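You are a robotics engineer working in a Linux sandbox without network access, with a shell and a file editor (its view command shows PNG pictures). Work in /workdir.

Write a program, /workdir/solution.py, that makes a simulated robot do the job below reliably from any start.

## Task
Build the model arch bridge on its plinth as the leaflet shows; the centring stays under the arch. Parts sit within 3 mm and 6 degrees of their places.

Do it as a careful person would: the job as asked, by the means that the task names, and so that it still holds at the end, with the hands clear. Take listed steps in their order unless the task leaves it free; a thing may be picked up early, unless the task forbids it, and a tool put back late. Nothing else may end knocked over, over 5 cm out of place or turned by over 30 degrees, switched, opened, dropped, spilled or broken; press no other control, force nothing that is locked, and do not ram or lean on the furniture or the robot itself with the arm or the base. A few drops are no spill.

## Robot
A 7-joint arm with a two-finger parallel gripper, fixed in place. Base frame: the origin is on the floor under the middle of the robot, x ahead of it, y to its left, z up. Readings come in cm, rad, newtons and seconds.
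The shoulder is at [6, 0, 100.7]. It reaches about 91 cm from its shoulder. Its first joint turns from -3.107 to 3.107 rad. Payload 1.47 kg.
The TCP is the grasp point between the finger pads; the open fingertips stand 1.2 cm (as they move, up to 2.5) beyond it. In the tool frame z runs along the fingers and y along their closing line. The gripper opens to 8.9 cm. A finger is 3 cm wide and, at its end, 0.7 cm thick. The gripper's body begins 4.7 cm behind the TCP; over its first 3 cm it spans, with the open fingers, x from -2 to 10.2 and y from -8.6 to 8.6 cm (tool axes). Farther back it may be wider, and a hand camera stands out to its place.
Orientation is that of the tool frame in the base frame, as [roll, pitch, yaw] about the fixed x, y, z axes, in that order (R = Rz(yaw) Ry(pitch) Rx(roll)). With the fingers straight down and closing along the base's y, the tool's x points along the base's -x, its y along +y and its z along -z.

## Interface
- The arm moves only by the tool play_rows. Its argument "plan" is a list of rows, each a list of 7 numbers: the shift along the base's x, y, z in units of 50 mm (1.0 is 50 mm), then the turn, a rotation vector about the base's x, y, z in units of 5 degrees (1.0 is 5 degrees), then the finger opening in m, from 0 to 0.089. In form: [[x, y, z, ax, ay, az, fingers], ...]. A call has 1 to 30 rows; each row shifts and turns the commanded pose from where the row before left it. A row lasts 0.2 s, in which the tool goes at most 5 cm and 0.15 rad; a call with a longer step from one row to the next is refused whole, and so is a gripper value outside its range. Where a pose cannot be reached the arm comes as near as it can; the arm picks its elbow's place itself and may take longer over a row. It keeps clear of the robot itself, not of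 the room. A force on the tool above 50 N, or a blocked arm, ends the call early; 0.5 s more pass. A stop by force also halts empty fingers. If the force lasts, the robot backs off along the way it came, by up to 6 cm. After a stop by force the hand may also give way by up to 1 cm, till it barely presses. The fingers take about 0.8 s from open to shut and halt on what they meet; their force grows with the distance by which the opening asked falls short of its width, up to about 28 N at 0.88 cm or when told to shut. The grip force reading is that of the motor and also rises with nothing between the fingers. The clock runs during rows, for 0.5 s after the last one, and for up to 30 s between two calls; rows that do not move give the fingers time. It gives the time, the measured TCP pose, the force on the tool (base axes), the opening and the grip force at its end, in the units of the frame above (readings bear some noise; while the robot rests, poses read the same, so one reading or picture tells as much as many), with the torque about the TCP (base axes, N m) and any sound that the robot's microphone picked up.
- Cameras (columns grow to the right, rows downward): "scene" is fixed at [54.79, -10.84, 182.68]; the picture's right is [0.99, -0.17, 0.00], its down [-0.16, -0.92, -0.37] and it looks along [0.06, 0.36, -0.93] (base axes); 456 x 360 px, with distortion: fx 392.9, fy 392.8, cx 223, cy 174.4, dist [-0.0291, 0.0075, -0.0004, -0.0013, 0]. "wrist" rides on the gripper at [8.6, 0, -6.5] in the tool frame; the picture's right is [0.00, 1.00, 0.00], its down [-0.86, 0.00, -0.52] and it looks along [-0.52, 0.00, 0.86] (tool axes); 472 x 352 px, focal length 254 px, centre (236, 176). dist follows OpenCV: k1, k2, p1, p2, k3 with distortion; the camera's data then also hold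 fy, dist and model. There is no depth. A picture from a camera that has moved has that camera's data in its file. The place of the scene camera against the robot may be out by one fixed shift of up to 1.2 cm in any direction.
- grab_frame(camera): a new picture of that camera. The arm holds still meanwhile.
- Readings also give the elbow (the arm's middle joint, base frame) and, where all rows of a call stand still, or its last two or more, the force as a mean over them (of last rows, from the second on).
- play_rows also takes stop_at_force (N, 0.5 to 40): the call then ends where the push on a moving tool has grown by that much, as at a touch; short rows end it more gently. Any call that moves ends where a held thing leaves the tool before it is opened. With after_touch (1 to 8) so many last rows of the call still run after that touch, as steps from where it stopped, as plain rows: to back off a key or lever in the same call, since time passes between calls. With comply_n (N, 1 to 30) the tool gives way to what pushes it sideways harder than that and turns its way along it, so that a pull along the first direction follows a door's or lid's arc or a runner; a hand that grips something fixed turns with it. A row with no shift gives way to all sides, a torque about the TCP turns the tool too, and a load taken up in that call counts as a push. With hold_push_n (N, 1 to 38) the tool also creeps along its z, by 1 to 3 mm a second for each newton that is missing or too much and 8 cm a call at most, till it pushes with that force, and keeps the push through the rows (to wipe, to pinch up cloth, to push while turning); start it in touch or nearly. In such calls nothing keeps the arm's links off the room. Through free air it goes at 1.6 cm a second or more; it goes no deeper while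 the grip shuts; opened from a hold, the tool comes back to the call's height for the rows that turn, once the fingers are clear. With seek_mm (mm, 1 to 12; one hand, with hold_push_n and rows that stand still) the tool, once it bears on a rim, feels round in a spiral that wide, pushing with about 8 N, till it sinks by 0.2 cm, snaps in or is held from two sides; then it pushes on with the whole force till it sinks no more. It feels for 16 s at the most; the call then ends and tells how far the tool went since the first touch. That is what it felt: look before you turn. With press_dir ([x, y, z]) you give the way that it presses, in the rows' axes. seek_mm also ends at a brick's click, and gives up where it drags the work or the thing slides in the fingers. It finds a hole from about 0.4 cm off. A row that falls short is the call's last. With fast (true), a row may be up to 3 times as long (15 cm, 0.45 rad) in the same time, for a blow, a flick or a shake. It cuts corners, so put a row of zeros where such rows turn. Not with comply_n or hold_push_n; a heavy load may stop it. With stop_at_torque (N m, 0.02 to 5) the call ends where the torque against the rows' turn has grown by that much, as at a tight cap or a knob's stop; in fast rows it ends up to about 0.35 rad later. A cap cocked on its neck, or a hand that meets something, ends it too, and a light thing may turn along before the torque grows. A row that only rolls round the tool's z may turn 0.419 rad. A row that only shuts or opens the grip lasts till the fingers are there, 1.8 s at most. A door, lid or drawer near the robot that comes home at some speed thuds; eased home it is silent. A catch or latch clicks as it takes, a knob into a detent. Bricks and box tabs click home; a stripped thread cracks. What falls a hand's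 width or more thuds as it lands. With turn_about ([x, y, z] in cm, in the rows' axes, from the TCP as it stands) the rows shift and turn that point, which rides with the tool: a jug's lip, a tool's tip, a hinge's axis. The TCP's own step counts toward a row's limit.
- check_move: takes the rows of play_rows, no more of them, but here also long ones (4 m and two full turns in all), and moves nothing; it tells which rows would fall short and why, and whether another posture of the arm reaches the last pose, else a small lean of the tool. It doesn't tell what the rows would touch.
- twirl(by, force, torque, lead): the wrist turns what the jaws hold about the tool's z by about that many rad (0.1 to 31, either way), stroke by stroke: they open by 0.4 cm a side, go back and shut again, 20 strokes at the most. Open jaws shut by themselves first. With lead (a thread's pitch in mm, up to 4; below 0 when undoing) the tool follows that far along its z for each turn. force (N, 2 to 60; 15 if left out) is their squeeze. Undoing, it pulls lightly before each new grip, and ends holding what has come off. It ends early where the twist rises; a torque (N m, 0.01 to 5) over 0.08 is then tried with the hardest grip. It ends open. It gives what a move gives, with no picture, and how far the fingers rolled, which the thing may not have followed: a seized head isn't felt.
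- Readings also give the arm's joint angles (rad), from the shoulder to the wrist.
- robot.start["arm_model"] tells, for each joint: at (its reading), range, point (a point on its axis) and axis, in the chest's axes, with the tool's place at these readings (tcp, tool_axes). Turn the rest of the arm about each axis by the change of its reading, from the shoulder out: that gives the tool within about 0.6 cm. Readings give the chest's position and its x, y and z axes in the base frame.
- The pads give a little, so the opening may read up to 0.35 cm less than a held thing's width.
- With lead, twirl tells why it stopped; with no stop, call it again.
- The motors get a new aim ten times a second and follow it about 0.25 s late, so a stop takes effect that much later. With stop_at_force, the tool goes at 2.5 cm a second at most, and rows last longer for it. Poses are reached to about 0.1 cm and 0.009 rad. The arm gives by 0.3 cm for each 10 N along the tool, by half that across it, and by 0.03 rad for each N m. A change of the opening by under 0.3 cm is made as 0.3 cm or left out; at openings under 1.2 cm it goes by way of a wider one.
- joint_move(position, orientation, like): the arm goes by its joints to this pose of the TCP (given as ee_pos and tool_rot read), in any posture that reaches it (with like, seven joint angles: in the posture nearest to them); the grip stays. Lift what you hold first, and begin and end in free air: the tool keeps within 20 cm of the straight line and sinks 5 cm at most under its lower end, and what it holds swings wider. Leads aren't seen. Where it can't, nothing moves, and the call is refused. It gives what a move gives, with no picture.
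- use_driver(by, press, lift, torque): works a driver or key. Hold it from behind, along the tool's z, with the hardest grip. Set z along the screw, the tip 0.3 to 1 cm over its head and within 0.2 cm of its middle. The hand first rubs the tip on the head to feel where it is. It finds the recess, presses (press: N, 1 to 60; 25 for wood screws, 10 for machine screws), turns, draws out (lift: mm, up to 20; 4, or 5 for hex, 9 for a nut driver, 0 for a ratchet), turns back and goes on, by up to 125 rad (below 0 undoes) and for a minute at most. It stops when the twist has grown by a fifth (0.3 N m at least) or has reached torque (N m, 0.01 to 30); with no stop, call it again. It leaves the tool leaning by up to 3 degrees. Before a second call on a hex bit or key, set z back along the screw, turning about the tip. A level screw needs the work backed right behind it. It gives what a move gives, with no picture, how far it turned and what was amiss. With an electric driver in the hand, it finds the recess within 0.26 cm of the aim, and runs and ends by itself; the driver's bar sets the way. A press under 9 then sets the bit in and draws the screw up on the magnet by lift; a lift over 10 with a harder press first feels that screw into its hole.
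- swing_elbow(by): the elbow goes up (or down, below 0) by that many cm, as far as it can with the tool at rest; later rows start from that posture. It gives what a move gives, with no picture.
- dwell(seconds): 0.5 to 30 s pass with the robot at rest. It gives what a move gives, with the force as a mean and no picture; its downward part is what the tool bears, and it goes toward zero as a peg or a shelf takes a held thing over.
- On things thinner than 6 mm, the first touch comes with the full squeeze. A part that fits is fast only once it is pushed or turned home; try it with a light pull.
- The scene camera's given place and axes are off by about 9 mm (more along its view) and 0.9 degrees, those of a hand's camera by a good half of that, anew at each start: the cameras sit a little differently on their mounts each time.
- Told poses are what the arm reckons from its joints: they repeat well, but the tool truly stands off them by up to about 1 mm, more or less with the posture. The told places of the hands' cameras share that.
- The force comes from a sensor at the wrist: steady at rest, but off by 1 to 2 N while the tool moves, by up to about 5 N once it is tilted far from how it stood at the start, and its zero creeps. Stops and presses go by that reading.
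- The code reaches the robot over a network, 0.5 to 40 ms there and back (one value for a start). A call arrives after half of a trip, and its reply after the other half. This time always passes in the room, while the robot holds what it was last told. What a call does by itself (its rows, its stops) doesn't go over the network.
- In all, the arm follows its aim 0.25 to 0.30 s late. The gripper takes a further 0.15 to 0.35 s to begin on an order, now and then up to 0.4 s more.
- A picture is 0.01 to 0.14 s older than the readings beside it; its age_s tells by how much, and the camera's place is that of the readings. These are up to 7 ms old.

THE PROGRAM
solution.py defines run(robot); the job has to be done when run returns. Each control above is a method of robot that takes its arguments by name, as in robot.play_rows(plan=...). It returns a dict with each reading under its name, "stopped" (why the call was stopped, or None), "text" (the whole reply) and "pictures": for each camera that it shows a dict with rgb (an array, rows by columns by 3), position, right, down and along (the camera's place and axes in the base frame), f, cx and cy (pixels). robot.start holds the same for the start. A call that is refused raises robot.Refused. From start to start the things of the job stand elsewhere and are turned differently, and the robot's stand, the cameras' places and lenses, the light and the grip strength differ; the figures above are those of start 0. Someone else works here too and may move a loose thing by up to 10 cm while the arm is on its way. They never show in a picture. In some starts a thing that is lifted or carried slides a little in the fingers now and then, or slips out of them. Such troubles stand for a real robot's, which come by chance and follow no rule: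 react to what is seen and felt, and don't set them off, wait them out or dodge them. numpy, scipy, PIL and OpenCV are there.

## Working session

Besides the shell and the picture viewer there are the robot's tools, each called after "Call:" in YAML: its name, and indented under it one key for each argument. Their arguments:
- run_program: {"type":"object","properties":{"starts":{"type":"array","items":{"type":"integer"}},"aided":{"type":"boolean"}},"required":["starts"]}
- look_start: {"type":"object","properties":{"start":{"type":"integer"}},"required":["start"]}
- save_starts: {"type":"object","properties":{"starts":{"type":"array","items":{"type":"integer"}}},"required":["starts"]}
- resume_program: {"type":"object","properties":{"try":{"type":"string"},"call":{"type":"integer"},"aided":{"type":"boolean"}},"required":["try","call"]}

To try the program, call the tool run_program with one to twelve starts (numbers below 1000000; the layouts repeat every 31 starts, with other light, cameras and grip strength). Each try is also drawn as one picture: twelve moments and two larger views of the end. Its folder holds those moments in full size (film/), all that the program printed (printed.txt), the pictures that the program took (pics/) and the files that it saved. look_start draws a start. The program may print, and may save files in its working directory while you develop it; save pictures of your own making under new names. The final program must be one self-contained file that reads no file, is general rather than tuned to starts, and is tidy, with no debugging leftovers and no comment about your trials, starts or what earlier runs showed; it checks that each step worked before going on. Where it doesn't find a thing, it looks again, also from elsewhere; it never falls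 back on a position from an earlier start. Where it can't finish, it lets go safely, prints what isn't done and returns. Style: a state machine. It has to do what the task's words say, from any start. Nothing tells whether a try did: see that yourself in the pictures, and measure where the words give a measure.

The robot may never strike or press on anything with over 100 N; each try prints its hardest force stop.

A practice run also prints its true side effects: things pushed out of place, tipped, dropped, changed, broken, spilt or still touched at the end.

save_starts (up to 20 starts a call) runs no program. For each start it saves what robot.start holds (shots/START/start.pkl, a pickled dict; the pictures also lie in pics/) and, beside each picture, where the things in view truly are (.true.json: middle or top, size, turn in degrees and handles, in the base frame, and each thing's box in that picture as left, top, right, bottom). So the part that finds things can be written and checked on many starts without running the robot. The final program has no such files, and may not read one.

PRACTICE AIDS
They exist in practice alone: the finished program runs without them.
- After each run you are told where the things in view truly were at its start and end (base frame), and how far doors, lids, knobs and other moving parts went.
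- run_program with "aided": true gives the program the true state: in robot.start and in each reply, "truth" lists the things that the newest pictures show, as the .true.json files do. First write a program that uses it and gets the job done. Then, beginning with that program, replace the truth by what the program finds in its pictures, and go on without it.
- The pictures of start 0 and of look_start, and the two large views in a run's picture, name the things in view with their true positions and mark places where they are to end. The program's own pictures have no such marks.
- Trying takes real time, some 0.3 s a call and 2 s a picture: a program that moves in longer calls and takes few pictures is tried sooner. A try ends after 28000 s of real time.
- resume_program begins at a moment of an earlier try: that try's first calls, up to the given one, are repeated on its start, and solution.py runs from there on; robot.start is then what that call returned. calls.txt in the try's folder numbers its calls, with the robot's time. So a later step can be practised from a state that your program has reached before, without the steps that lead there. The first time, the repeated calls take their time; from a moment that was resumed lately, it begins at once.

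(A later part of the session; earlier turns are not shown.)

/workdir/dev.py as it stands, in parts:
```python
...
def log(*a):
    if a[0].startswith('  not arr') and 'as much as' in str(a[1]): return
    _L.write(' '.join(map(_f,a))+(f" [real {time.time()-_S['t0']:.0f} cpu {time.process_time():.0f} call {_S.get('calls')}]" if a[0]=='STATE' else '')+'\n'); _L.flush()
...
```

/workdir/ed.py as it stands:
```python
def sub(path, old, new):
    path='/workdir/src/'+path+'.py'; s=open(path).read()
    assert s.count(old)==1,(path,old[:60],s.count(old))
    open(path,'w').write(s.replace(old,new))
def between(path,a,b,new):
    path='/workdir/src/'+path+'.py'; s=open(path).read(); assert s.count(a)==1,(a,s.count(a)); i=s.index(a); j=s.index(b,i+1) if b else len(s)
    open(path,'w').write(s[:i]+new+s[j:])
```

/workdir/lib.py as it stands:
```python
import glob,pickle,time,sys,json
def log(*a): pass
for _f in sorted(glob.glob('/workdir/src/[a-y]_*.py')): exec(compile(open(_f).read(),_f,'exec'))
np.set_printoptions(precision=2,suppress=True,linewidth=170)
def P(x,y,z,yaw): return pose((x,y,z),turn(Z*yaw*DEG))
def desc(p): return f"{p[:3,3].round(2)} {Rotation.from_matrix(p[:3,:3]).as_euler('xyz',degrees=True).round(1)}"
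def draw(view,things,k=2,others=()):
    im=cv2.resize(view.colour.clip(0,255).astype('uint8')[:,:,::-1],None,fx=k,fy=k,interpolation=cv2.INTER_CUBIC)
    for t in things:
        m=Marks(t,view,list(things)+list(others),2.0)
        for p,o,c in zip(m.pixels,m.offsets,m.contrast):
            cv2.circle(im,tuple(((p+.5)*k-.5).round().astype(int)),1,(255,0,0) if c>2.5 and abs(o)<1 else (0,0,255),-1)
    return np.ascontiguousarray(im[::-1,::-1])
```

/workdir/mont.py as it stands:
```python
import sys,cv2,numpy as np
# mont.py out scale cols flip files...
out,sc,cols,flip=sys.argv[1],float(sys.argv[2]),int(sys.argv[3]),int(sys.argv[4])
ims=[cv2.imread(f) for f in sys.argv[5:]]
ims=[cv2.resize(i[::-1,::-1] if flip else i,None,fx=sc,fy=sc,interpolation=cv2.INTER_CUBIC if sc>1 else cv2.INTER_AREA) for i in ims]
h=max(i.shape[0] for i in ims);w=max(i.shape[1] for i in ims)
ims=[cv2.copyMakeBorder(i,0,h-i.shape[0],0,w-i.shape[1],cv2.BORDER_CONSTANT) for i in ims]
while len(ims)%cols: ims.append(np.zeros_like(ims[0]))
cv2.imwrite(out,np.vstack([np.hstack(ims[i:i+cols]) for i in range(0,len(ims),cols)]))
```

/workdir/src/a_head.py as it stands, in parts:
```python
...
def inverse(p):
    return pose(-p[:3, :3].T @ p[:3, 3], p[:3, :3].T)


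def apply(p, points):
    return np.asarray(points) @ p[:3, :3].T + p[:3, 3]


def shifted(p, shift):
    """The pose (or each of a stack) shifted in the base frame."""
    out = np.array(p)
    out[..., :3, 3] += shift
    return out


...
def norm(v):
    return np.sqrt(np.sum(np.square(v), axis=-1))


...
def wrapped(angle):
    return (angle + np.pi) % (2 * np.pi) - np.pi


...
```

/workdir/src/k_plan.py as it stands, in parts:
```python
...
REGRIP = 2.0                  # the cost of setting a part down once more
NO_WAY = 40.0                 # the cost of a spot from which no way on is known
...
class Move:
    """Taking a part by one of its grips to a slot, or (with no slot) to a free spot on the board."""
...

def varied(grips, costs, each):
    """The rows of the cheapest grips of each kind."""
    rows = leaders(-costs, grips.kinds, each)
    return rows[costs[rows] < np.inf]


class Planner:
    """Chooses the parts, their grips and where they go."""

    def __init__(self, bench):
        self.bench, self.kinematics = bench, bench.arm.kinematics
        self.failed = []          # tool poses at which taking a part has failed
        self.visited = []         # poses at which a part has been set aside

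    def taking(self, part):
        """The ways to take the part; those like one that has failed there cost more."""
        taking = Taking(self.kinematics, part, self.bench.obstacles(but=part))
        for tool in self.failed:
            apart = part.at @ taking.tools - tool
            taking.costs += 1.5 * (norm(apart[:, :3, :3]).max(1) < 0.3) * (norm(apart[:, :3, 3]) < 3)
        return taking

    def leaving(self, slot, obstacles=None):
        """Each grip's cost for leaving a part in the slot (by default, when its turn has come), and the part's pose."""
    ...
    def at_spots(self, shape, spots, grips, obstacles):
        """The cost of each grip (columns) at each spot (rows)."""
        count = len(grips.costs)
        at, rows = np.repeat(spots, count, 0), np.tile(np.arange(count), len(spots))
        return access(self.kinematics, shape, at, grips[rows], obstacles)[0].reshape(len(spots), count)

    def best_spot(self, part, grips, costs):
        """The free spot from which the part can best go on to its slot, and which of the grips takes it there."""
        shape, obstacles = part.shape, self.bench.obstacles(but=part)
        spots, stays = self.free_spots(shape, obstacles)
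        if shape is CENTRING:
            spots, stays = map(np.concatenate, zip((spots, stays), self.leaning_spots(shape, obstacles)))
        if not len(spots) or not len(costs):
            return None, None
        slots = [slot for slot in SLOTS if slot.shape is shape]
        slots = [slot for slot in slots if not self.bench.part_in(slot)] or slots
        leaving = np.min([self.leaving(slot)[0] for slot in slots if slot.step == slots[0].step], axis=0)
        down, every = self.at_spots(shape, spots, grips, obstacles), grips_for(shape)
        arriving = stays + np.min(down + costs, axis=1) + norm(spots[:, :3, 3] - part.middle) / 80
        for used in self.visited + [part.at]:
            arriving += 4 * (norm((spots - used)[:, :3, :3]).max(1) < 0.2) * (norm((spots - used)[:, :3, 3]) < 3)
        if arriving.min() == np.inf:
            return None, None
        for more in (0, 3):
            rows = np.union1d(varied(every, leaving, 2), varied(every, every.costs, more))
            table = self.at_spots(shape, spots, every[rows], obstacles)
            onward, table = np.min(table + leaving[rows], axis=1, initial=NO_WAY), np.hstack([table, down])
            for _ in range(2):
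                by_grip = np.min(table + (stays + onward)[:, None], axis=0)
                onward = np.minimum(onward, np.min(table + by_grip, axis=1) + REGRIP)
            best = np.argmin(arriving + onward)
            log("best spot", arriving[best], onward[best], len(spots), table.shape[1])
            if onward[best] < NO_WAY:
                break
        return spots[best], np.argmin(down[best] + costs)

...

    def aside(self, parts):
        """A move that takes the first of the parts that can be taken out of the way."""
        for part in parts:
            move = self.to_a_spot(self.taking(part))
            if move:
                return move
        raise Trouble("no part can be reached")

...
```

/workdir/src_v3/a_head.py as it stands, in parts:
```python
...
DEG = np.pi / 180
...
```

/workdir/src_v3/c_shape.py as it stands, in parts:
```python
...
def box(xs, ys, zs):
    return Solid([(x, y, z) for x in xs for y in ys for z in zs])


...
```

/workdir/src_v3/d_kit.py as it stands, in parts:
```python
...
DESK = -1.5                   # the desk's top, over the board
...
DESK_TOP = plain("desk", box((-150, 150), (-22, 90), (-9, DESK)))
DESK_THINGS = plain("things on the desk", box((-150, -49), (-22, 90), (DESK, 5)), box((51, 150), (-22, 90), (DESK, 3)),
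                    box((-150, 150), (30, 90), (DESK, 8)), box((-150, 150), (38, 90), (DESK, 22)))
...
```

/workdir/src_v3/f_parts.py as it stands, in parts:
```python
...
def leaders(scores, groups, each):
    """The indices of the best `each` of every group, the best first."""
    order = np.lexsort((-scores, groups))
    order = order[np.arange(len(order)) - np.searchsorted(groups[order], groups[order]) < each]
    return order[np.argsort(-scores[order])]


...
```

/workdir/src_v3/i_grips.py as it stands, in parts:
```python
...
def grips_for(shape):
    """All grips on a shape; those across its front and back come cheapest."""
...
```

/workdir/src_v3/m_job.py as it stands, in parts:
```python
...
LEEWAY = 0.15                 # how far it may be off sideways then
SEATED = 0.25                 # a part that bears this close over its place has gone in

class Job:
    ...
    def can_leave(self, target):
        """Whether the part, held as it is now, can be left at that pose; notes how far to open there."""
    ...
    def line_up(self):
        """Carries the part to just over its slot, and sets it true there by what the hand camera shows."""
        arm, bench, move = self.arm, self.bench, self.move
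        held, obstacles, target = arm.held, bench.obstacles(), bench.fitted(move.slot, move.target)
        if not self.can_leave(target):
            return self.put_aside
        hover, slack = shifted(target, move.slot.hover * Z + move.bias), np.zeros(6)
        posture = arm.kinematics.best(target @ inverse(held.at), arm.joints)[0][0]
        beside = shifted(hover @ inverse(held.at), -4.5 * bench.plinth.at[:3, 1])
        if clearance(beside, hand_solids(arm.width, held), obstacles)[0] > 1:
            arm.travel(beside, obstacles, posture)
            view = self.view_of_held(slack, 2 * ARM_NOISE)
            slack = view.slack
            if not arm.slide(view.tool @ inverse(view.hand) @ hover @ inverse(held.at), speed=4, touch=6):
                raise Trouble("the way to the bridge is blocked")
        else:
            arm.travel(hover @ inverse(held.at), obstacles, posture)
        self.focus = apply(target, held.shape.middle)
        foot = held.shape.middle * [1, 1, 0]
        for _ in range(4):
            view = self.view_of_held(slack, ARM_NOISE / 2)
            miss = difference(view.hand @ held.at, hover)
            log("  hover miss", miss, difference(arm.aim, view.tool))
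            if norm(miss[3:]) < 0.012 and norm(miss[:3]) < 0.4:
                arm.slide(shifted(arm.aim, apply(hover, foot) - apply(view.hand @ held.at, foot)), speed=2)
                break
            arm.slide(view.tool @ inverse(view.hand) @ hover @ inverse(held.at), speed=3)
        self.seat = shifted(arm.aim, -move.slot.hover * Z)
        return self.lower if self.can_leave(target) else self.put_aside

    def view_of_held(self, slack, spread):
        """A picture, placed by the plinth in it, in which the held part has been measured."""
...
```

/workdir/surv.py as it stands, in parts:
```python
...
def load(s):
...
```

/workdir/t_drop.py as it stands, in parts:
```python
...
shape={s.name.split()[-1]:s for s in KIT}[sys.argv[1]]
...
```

```bash
cd /workdir && python - <<'EOF'
from lib import *
import json,collections
seen=collections.defaultdict(list)
for f in glob.glob('runs/01[135]_*/rec.pkl'):
    r=pickle.load(open(f,'rb')); site=r['rec'][-1]['site']; done=set()
    for x in r['rec']:
        for t in x['truth'] or []:
            if t['name'] in done or 'centre' not in t or t['name'] in('bridge pier','arch stone','keystone','roadway','arch centring'): continue
            done.add(t['name']); seen[t['name']].append(np.r_[apply(inverse(site),t['centre']),t['size'],wrapped((t['yaw']*DEG-np.arctan2(site[1,0],site[0,0])))/DEG])
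for k,v in seen.items(): print(k,len(v),np.min(v,0).round(0),np.max(v,0).round(0))
EOF
python mont.py v/m.png 1.3 2 0 shots/7/pics/000_scene.png shots/1/pics/000_scene.png shots/23/pics/000_scene.png shots/25/pics/000_scene.png
```

```text
Traceback (most recent call last):
  File "<stdin>", line 9, in <module>
KeyError: 'size'
```

View /workdir/v/m.png

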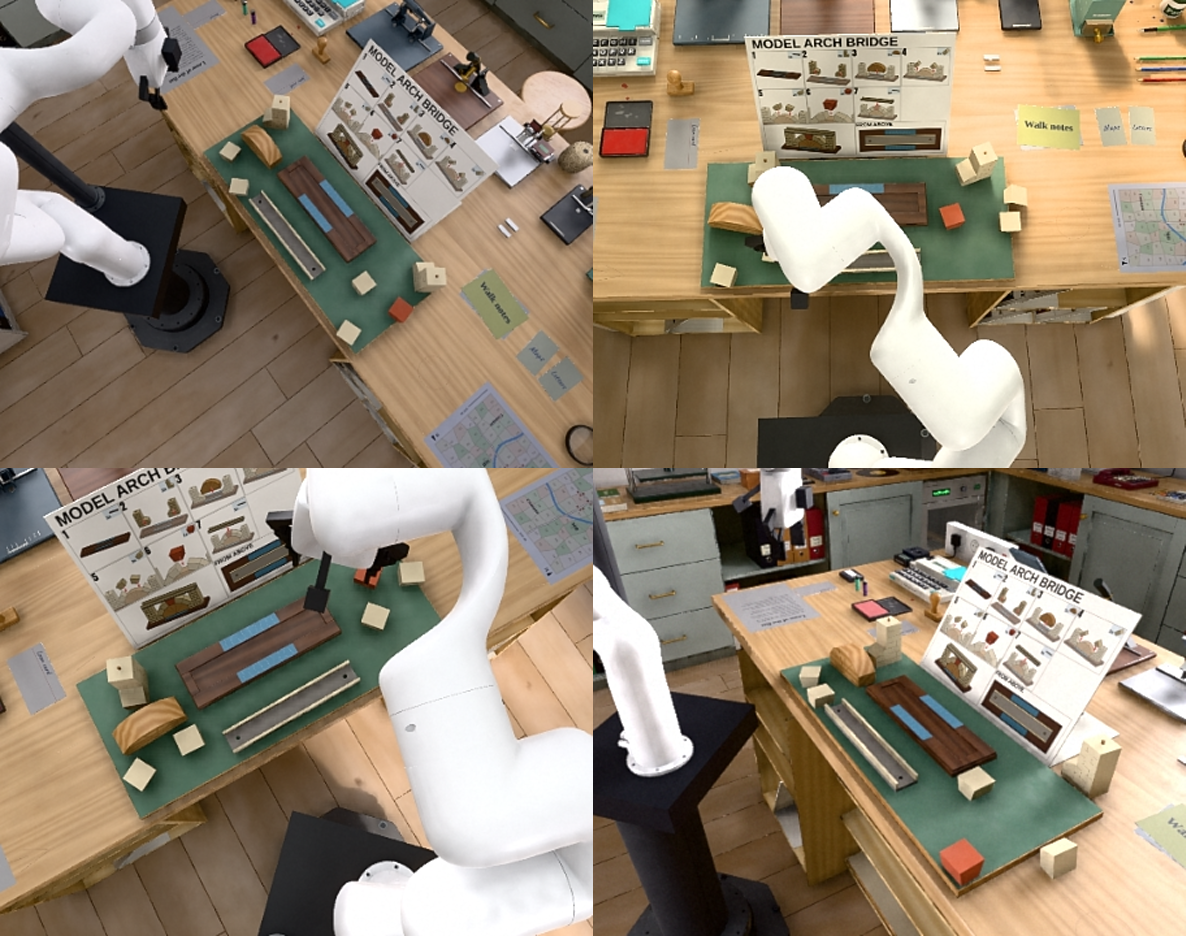

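```bash
cd /workdir && python - <<'EOF'
from ed import *
sub('d_kit','box((-150, -49), (-22, 90), (DESK, 5))','box((-150, -49), (-22, 90), (DESK, 2))')
between('k_plan','def varied(','class Planner','''def varied(shape, grips, costs, wide):
    """The rows of the cheapest grips of each kind; if `wide`, also of a deep, a middling and a shallow one."""
    rows = leaders(-costs, grips.kinds, 2)
    if wide:
        merits = -grips.costs - 0.3 * norm(grips.contacts - shape.balance)
        rows = np.union1d(rows, leaders(merits, 20 * grips.kinds + np.round(2 * grips.costs), 1))
    return rows[costs[rows] < np.inf]


''')
between('k_plan','        down, every = self.at_spots','    def aside(','''        every, extra = grips_for(shape), stays + norm(spots[:, :3, 3] - part.middle) / 80
        for used in self.visited + [part.at]:
            extra += 4 * (norm((spots - used)[:, :3, :3]).max(1) < 0.2) * (norm((spots - used)[:, :3, 3]) < 3)
        for wide in (False, True):
            firsts, lasts = varied(shape, grips, costs, wide), varied(shape, every, leaving + 0 if not wide else np.minimum(leaving, NO_WAY + every.costs), wide)
            down, up = (self.at_spots(shape, spots, some, obstacles) for some in (grips[firsts], every[lasts]))
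            onward, table = np.min(up + leaving[lasts], axis=1, initial=NO_WAY), np.hstack([up, down])
            for _ in range(2):
                by_grip = np.min(table + (stays + onward)[:, None], axis=0)
                onward = np.minimum(onward, np.min(table + by_grip, axis=1) + REGRIP)
            totals = down + costs[firsts] + (extra + onward)[:, None]
            best, k = np.unravel_index(np.argmin(totals), totals.shape)
            log("best spot", totals[best, k], onward[best], len(spots), table.shape[1])
            if totals[best, k] < NO_WAY:
                break
        return (spots[best], firsts[k]) if totals[best, k] < np.inf else (None, None)

    def to_a_spot(self, taking):
        spot, k = self.best_spot(taking.part, taking.grips, taking.costs)
        return None if spot is None else Move(taking, k, spot)

''')
sub('k_plan','''            firsts, lasts = varied(shape, grips, costs, wide), varied(shape, every, leaving + 0 if not wide else np.minimum(leaving, NO_WAY + every.costs), wide)
''','''            firsts = varied(shape, grips, costs, wide)
            lasts = varied(shape, every, np.minimum(leaving, NO_WAY + every.costs) if wide else leaving, wide)
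''')
sub('k_plan','if not len(spots) or not len(costs):','if not len(spots) or costs.min() == np.inf:')
sub('m_job','''        self.seat = shifted(arm.aim, -move.slot.hover * Z)
        return self.lower if self.can_leave(target) else self.put_aside
''','''        self.seat = shifted(arm.aim, -move.slot.hover * Z)
        slid = norm(apply(held.at, held.shape.core) - apply(as_taken, held.shape.core)).max() > 0.35
        return self.put_aside if slid and not self.can_leave(target) else self.lower
''')
sub('m_job','''        hover, slack = shifted(target, move.slot.hover * Z + move.bias), np.zeros(6)
''','''        hover, slack, as_taken = shifted(target, move.slot.hover * Z + move.bias), np.zeros(6), held.at
''')
sub('m_job','SEATED = 0.25 ','SEATED = 0.32 ')
EOF
export OMP_NUM_THREADS=1; (timeout 570 python t_drop.py centring 7 14 > v/f1.txt 2>&1 &  timeout 570 python t_drop.py centring 22 17 > v/f2.txt 2>&1; wait); cat v/f1.txt v/f2.txt | grep -v "^Not done: left lower" | cut -c1-330
```

```text
layout 7 up [0. 1. 0.]
   moves 2 troubles 0 time 108 legs 4 | tring[-30, 3, 2]>[-35, 1, 2][0.  0.7 0.7] k118 t0/44 ; tring[-35, 1, 2]>centring k54 t45/0
layout 7 up [-0.  0. -1.]
   moves 3 troubles 0 time 146 legs 6 | tring[-21, 2, 3]>[-35, 1, 2][ 0.  -0.7 -0.7] k0 t0/45 ; tring[-35, 1, 2]>[-35, 1, 2][-0.  -0.7  0.7] k136 t44/44 ; tring[-35, 1, 2]>centring k18 t45/0
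layout 7 up [-0. -1.  0.]
   moves 2 troubles 0 time 111 legs 5 | tring[-24, 5, 2]>[-35, 5, 2][-0.  -0.7  0.7] k100 t0/44 ; tring[-35, 5, 2]>centring k18 t45/0
layout 14 up [0. 1. 0.]
   moves 2 troubles 0 time 115 legs 4 | tring[-20, 2, 2]>[-35, -3, 2][0.  0.7 0.7] k118 t0/45 ; tring[-35, -3, 2]>centring k54 t44/0
layout 14 up [-0.  0. -1.]
   moves 3 troubles 0 time 152 legs 7 | tring[-27, 5, 3]>[-35, 1, 2][ 0.  -0.7 -0.7] k0 t0/44 ; tring[-35, 1, 2]>[-35, 1, 2][-0.  -0.7  0.7] k136 t45/45 ; tring[-35, 1, 2]>centring k18 t44/0
layout 14 up [-0. -1.  0.]
   moves 2 troubles 0 time 113 legs 3 | tring[-25, 6, 2]>[-35, 1, 2][-0.  -0.7  0.7] k100 t0/45 ; tring[-35, 1, 2]>centring k18 t44/0
layout 22 up [0. 1. 0.]
   moves 2 troubles 0 time 121 legs 4 | tring[-26, -4, 2]>[-35, -3, 2][-0.   0.7  0.7] k119 t10/45 ; tring[-35, -3, 2]>centring k54 t45/0
layout 22 up [-0.  0. -1.]
   moves 4 troubles 0 time 184 legs 7 | tring[22, 1, 3]>[-35, -3, 2][ 0.   0.7 -0.7] k71 t9/45 ; tring[-35, -3, 2]>[-26, -3, 2][-0.  1.  0.] k117 t45/10 ; tring[-26, -3, 2]>[-35, -3, 2][-0.   0.7  0.7] k119 t9/45 ; tring[-35, -3, 2]>centring k54 t45/0
layout 22 up [-0. -1.  0.]
   moves 3 troubles 0 time 157 legs 7 | tring[20, 5, 2]>[-26, -3, 2][ 0. -1.  0.] k171 t9/9 ; tring[-26, -3, 2]>[-35, -3, 2][ 0.  -0.7  0.7] k101 t10/45 ; tring[-35, -3, 2]>centring k18 t45/0
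layout 17 up [0. 1. 0.]
   moves 2 troubles 0 time 121 legs 7 | tring[-20, -3, 2]>[-35, -11, 2][0.  0.7 0.7] k116 t20/48 ; tring[-35, -11, 2]>centring k19 t46/10
layout 17 up [-0.  0. -1.]
   moves 3 troubles 0 time 160 legs 9 | tring[30, 3, 3]>[-35, -3, 2][-0.   0.7 -0.7] k38 t19/48 ; tring[-35, -3, 2]>[-35, -3, 2][0.  0.7 0.7] k118 t44/44 ; tring[-35, -3, 2]>centring k54 t45/0
layout 17 up [-0. -1.  0.]
   moves 2 troubles 0 time 122 legs 6 | tring[-29, -8, 2]>[-35, -7, 2][-0.  -0.7  0.7] k100 t0/44 ; tring[-35, -7, 2]>centring k54 t45/0
```

```bash
cd /workdir && export OMP_NUM_THREADS=1; (timeout 1500 python t_drop.py pier 7 22 28 > v/f1.txt 2>&1; timeout 1500 python t_drop.py keystone 24 > v/f3.txt 2>&1 ) &  (timeout 1500 python t_drop.py stone 14 17 > v/f2.txt 2>&1; timeout 1500 python t_drop.py roadway 7 > v/f4.txt 2>&1); wait; cat v/f[1234].txt | grep -v "^Not done: \(centring, left lower\|keystone, road\|roadway\)\|stands" | cut -c1-330
```

```text
Still running in the background as job /tmp/bash_jobs.1000/713ae349ac08 (pid 5691).
```

```bash
cat /tmp/bash_jobs.1000/713ae349ac08/stdout | sed 's/ troubles 0 time [0-9]* legs [0-9]*//'
```

```text
layout 7 up [ 0.9  0.  -0.4]
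   moves 2 | pier[-24, 5, 2]>[20, -13, 5][-0. -0.  1.] k26 t32/79 ; pier[20, -13, 5]>right pier k54 t0/0
layout 7 up [0. 1. 0.]
   moves 3 | pier[27, 4, 2]>[-26, 5, 2][0. 1. 0.] k144 t9/9 ; pier[-26, 5, 2]>[-26, 5, 5][0. 0. 1.] k148 t30/59 ; pier[-26, 5, 5]>right pier k54 t0/0
layout 7 up [-0. -1.  0.]
   moves 1 | pier[-21, 5, 2]>right pier k125 t19/69
layout 7 up [-1.  0.  0.]
   moves 2 | pier[24, 1, 4]>[-26, 5, 4][-1. -0.  0.] k45 t0/0 ; pier[-26, 5, 4]>right pier k49 t39/49
layout 22 up [ 0.9  0.  -0.4]
   moves 3 | pier[25, -6, 2]>[24, 3, 2][ 0.9 -0.  -0.4] k64 t12/12 ; pier[24, 3, 2]>[24, 3, 5][-0.  0.  1.] k59 t62/49 ; pier[24, 3, 5]>right pier k19 t9/10
layout 22 up [0. 1. 0.]
   moves 3 | pier[26, -4, 2]>[22, -1, 2][0. 1. 0.] k210 t10/9 ; pier[22, -1, 2]>[22, -1, 5][-0. -0.  1.] k113 t39/49 ; pier[22, -1, 5]>right pier k53 t9/9
layout 22 up [-0. -1.  0.]
   moves 2 | pier[-20, 6, 2]>[22, -1, 2][-0. -1.  0.] k163 t0/0 ; pier[22, -1, 2]>right pier k124 t29/59
layout 22 up [-1.  0.  0.]
   moves 2 | pier[20, 5, 4]>[22, -1, 4][-1. -0.  0.] k8 t9/10 ; pier[22, -1, 4]>right pier k48 t29/59
layout 28 up [ 0.9  0.  -0.4]
   moves 2 | pier[-26, 5, 2]>[20, -13, 5][-0. -0.  1.] k61 t42/69 ; pier[20, -13, 5]>right pier k54 t0/0
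layout 28 up [0. 1. 0.]
   moves 2 | pier[28, 6, 2]>[20, -13, 5][ 0. -0.  1.] k113 t40/49 ; pier[20, -13, 5]>right pier k54 t0/0
layout 28 up [-0. -1.  0.]
   moves 1 | pier[-22, 5, 2]>right pier k125 t20/69
layout 28 up [-1.  0.  0.]
   moves 2 | pier[22, 6, 4]>[20, -13, 5][-0.  0.  1.] k49 t40/50 ASKEW9 ; pier[20, -13, 5]>right pier k54 t0/0
layout 14 up [1.  0.  0.2]
   moves 1 | stone[-28, -11, 2]>right upper stone k57 t47/6
layout 14 up [0. 1. 0.]
   moves 2 | stone[-21, -13, 2]>[-28, -7, 2][ 1.  -0.   0.2] k116 t20/70 ; stone[-28, -7, 2]>right upper stone k57 t47/6
layout 14 up [-0.  0. -1.]
   moves 2 | stone[25, -7, 1]>[20, -11, 2][1.  0.  0.2] k65 t69/31 ; stone[20, -11, 2]>right upper stone k24 t18/36
layout 14 up [-0. -1.  0.]
   moves 2 | stone[-20, 2, 2]>[-22, -3, 1][-0.  0.  1.] k257 t60/30 ; stone[-22, -3, 1]>right upper stone k54 t0/23
layout 14 up [-1.   0.   0.2]
   moves 1 | stone[-19, -10, 2]>right upper stone k48 t18/36
layout 17 up [1.  0.  0.2]
   moves 2 | stone[-20, -3, 2]>[-24, -3, 2][1.  0.  0.2] k63 t12/12 ; stone[-24, -3, 2]>right upper stone k57 t47/5
layout 17 up [0. 1. 0.]
   moves 2 | stone[-17, -6, 2]>[-22, -5, 1][0. 0. 1.] k215 t59/30 ; stone[-22, -5, 1]>right upper stone k18 t0/24
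layout 17 up [-0.  0. -1.]
   moves 3 | stone[30, 3, 1]>[20, -11, 1][-0. -0. -1.] k2 t19/19 ; stone[20, -11, 1]>[20, -11, 2][-1.   0.   0.2] k5 t49/51 ; stone[20, -11, 2]>right upper stone k47 t8/45
layout 17 up [-0. -1.  0.]
   moves 2 | stone[-19, -11, 2]>[-22, -5, 1][-0. -0.  1.] k257 t59/30 ; stone[-22, -5, 1]>right upper stone k54 t0/24
layout 17 up [-1.   0.   0.2]
   moves 2 | stone[29, -3, 2]>[20, -11, 2][-1.  -0.   0.2] k128 t15/15 ; stone[20, -11, 2]>right upper stone k15 t47/5
layout 24 up [1.  0.  0.2]
   moves 2 | stone[-25, 1, 2]>[-24, -3, 2][ 1.  -0.   0.2] k62 t2/2 ; stone[-24, -3, 2]>keystone k56 t57/20
layout 24 up [0. 1. 0.]
   moves 2 | stone[-28, 2, 2]>[-28, -11, 2][ 1.  -0.   0.2] k116 t20/70 ; stone[-28, -11, 2]>keystone k56 t57/20
layout 24 up [-0.  0. -1.]
   moves 2 | stone[-28, -7, 2]>[-28, -11, 2][ 1.  -0.   0.2] k65 t69/32 ; stone[-28, -11, 2]>keystone k56 t57/20
layout 24 up [-0. -1.  0.]
   moves 2 | stone[-19, -1, 2]>[-28, -11, 2][-1.   0.   0.2] k134 t20/70 ; stone[-28, -11, 2]>keystone k16 t57/20
layout 24 up [-1.   0.   0.2]
   moves 1 | stone[-17, -11, 2]>keystone k16 t57/20
layout 7 up [0. 1. 0.]
choose: no part can be reached
choose: no part can be reached
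choose: no part can be reached
choose: no part can be reached
choose: no part can be reached
choose: no part can be reached
choose: no part can be reached
choose: no part can be reached
choose: no part can be reached
choose: no part can be reached
choose: no part can be reached
choose: no part can be reached
choose: no part can be reached
choose: no part can be reached
choose: no part can be reached
choose: no part can be reached
choose: no part can be reached
choose: no part can be reached
choose: no part can be reached
choose: no part can be reached
choose: no part can be reached
   moves -1 troubles 21 time 873 legs 20 | 
layout 7 up [-0.  0. -1.]
   moves 7 | adway[-12, -8, 1]>[4, -11, 1][-0. -0. -1.] k36 t0/0 ; adway[4, -11, 1]>[4, -11, 1][-0.  0. -1.] k0 t0/0 ; adway[4, -11, 1]>[10, -11, 1][-0. -0. -1.] k0 t0/0 ; adway[10, -11, 1]>[10, -11, 1][-0.  0. -1.] k0 t0/0 ; adway[10, -11, 1]>[14, -11, 1][-0.  0. -1.] k36 t0/0 ; adway[14, -11, 1]>[14
layout 7 up [-0. -1.  0.]
choose: no part can be reached
choose: no part can be reached
choose: no part can be reached
choose: no part can be reached
choose: no part can be reached
choose: no part can be reached
choose: no part can be reached
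choose: no part can be reached
choose: no part can be reached
choose: no part can be reached
choose: no part can be reached
choose: no part can be reached
choose: no part can be reached
choose: no part can be reached
choose: no part can be reached
choose: no part can be reached
choose: no part can be reached
choose: no part can be reached
choose: no part can be reached
choose: no part can be reached
choose: no part can be reached
   moves -1 troubles 21 time 873 legs 20 | 
```

```bash
cd /workdir && ls && cat build.sh && cat summ.sh && wc -l src/* && cat dev.py
```

```text
build.sh
data
dev.py
ed.py
exp1.py
exp2.py
exp3.py
exp4.py
exp5.py
exp6.py
fing.py
geo.py
lay
lib.py
mk_exp6.py
mklay.py
mont.py
pics
rec.py
runs
shots
show.py
show2.py
solution.py
src
src_v1
src_v2
src_v3
start0
summ.sh
surv.py
t_board.py
t_built.py
t_col.py
t_drop.py
t_e.py
t_fake.py
t_find.py
t_kin.py
t_lean.py
t_plan.py
t_r.py
t_route.py
t_route2.py
t_rw.py
t_steps.py
t_trav.py
t_x.py
v
#!/bin/bash
# build.sh [dev.py]: concatenates the sources to solution.py; without an argument the log() lines are stripped
cd /workdir
if [ -n "$1" ]; then cat src/*.py "$1" > solution.py; else cat src/*.py | grep -vE '^\s*(if [^:]*: )?log\(' > solution.py; fi
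python -c "import ast;ast.parse(open('solution.py').read())" && wc -l solution.py
#!/bin/bash
# summ.sh <run number>: the main events of each start
for d in runs/$1_start*; do echo "== $d $(grep STATE $d/log.txt | tail -1 | cut -d' ' -f3-) moves $(grep -c ^MOVE $d/log.txt) catches $(grep -c caught $d/log.txt) surveys $(grep -c 'STATE survey' $d/log.txt)"; grep -nE "TROUBLE|JUDGE|Error|   call .*(left|thud|block|force)" $d/log.txt | cut -c1-170 | head -${2:-8}; done
    89 src/a_head.py
    94 src/b_kin.py
   132 src/c_shape.py
   126 src/d_kit.py
   213 src/e_see.py
    60 src/f_find.py
   153 src/f_parts.py
    49 src/g_room.py
   206 src/h_arm.py
   115 src/i_grips.py
   213 src/j_bench.py
   197 src/k_plan.py
   330 src/m_job.py
  1977 total


# ======== development logging
import time,pickle,os,traceback
np.set_printoptions(precision=3,suppress=True,linewidth=200)
_L=open('log.txt','w'); _S={'n':0,'job':None,'truth':{}, 'rec':[], 't0':time.time()}
_N={'bridge pier':PIER,'arch centring':CENTRING,'arch stone':STONE,'keystone':KEYSTONE,'roadway':ROADWAY}
def _f(a):
    j=_S['job']
    if isinstance(a,Thing):
        p=inverse(j.bench.site)@a.at
        tr=[t for t in _S.get('last',[]) if _N.get(t['name']) is a.shape]
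        e=min([a.middle-t['centre'] for t in tr],key=norm) if tr else None
        return f"{a.shape.name} mid{apply(p,a.shape.middle).round(2)} rpy{Rotation.from_matrix(p[:3,:3]).as_euler('xyz',degrees=True).round(1)}"+(f" err{e.round(2)}" if e is not None else '')
    if isinstance(a,View):
        _S['n']+=1
        _S['rec'].append(dict(pic=j.arm.last_picture,g=j.arm.width,site=j.bench.site,plinth=j.bench.plinth.at,mount=j.arm.mount.correction,parts=[(p.shape.name,p.at) for p in j.bench.parts],held=j.arm.held and (j.arm.held.shape.name,j.arm.held.at),truth=_S.get('last')))
        c=inverse(j.bench.site)@a.camera
        return f"#{_S['n']-1} call{_S.get('calls')} cam{c[:3,3].round(1)}"
    if isinstance(a,Move):
        def td(tool):
            z=(inverse(j.bench.site)@tool)[:3]; return f"z{z[:,2].round(2)} x{z[:,0].round(1)} tcp{z[:,3].round(1)}"
        return f"{_f(a.part)} -> {a.slot.name if a.slot else _f(Thing(a.part.shape,a.target))} kind {a.grip.kinds[0]} open {a.opening:.1f} | {'ASKEW ' if a.askew else ''}{td(a.part.at@a.tool)} | {td(a.target@a.grip.tools[0])}"
    if isinstance(a,Bench):
        o=[]
        for s in SLOTS:
            c=[p for p in a.parts if p.shape is s.shape and s.miss(a.plinth,p)[0]<1.5]
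            if c: o.append(f"{s.name}{((c[0].middle-apply(s.nearest(a.plinth,c[0].at),s.shape.middle))@a.site[:3,:3]*10).round(1)}{s.miss(a.plinth,c[0])[1]/DEG:.1f}")
        return ' '.join(o)
    if isinstance(a,(float,np.floating)): return f"{a:.3f}"
    if isinstance(a,list): return str(np.array(a).round(2).tolist()) if a and not isinstance(a[0],str) else str(a)
    return str(a).replace('np.float64','')[:150]
def log(*a):
    if a[0].startswith('  not arr') and 'as much as' in str(a[1]): return
    _L.write(' '.join(map(_f,a))+(f" [real {time.time()-_S['t0']:.0f} cpu {time.process_time():.0f} call {_S.get('calls')}]" if a[0]=='STATE' else '')+'\n'); _L.flush()
class _R:
    def __init__(s,r): s.r=r; _S['calls']=0
    def __getattr__(s,k):
        v=getattr(s.r,k)
        if k in('start','Refused'): return v
        def call(**kw):
            o=v(**kw); _S['calls']+=1
            if o.get('time_s',0)>1900: raise RuntimeError('dev time cap')
            if o.get('truth') and k=='grab_frame': _S['last']=o['truth']
            if (o.get('stopped') and 'as much as was asked' not in o['stopped']) or o.get('sound') or 'thud' in o.get('text',''): log('   call',_S['calls'],k,(o.get('stopped') or '')[:60],o.get('sound'),[l for l in o.get('text','').split('\n') if 'thud' in l])
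            return o
        return call
def _judge(robot,job):
    if not robot.start.get('truth'): return
    T={}
    for r in _S['rec'][-3:]:
        for t in r['truth'] or []: T[(t['name'],tuple(t.get('centre',())))]=t
    T=list(T.values()); pl=[t for t in T if t['name']=='bridge plinth'][0]
    yaw=pl['yaw']*DEG; yaw+=np.pi*(np.cos(yaw-np.arctan2(job.bench.site[1,0],job.bench.site[0,0]))<0)
    site=pose(np.r_[pl['centre'][:2],81.5],about_z(yaw)); out=[]; worst=0
    for s in SLOTS:
        w=apply(s.ways[0],s.shape.middle)
        c=[((apply(inverse(site),t['centre'])-w)*10,t) for t in T if _N.get(t['name']) is s.shape]
        e,t=min(c,key=lambda e:norm(e[0])) if c else (np.full(3,99.),None)
        worst=max(worst,norm(e)); out.append(f"{s.name}{e.round(1)}"+(f"y{t['yaw']:.0f}t{t['tilt']}" if t else ''))
    log('JUDGE',f'worst {worst:.1f}'); _L.write(' '.join(out)+'\n'); _L.flush()
def run(robot):
    _S['job']=job=Job(_R(robot))
    try: job.run()
    except Exception: traceback.print_exc(); _L.write(traceback.format_exc()); _L.flush()
    try: _judge(robot,job)
    except Exception: _L.write(traceback.format_exc()); _L.flush()
    for r in _S['rec']:
        r['pic']=dict(r['pic']); r['pic']['rgb']=cv2.imencode('.png',np.asarray(r['pic']['rgb']))[1]
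    pickle.dump(dict(rec=_S['rec'],start={k:v for k,v in robot.start.items() if k!='pictures'}),open('rec.pkl','wb'))
```

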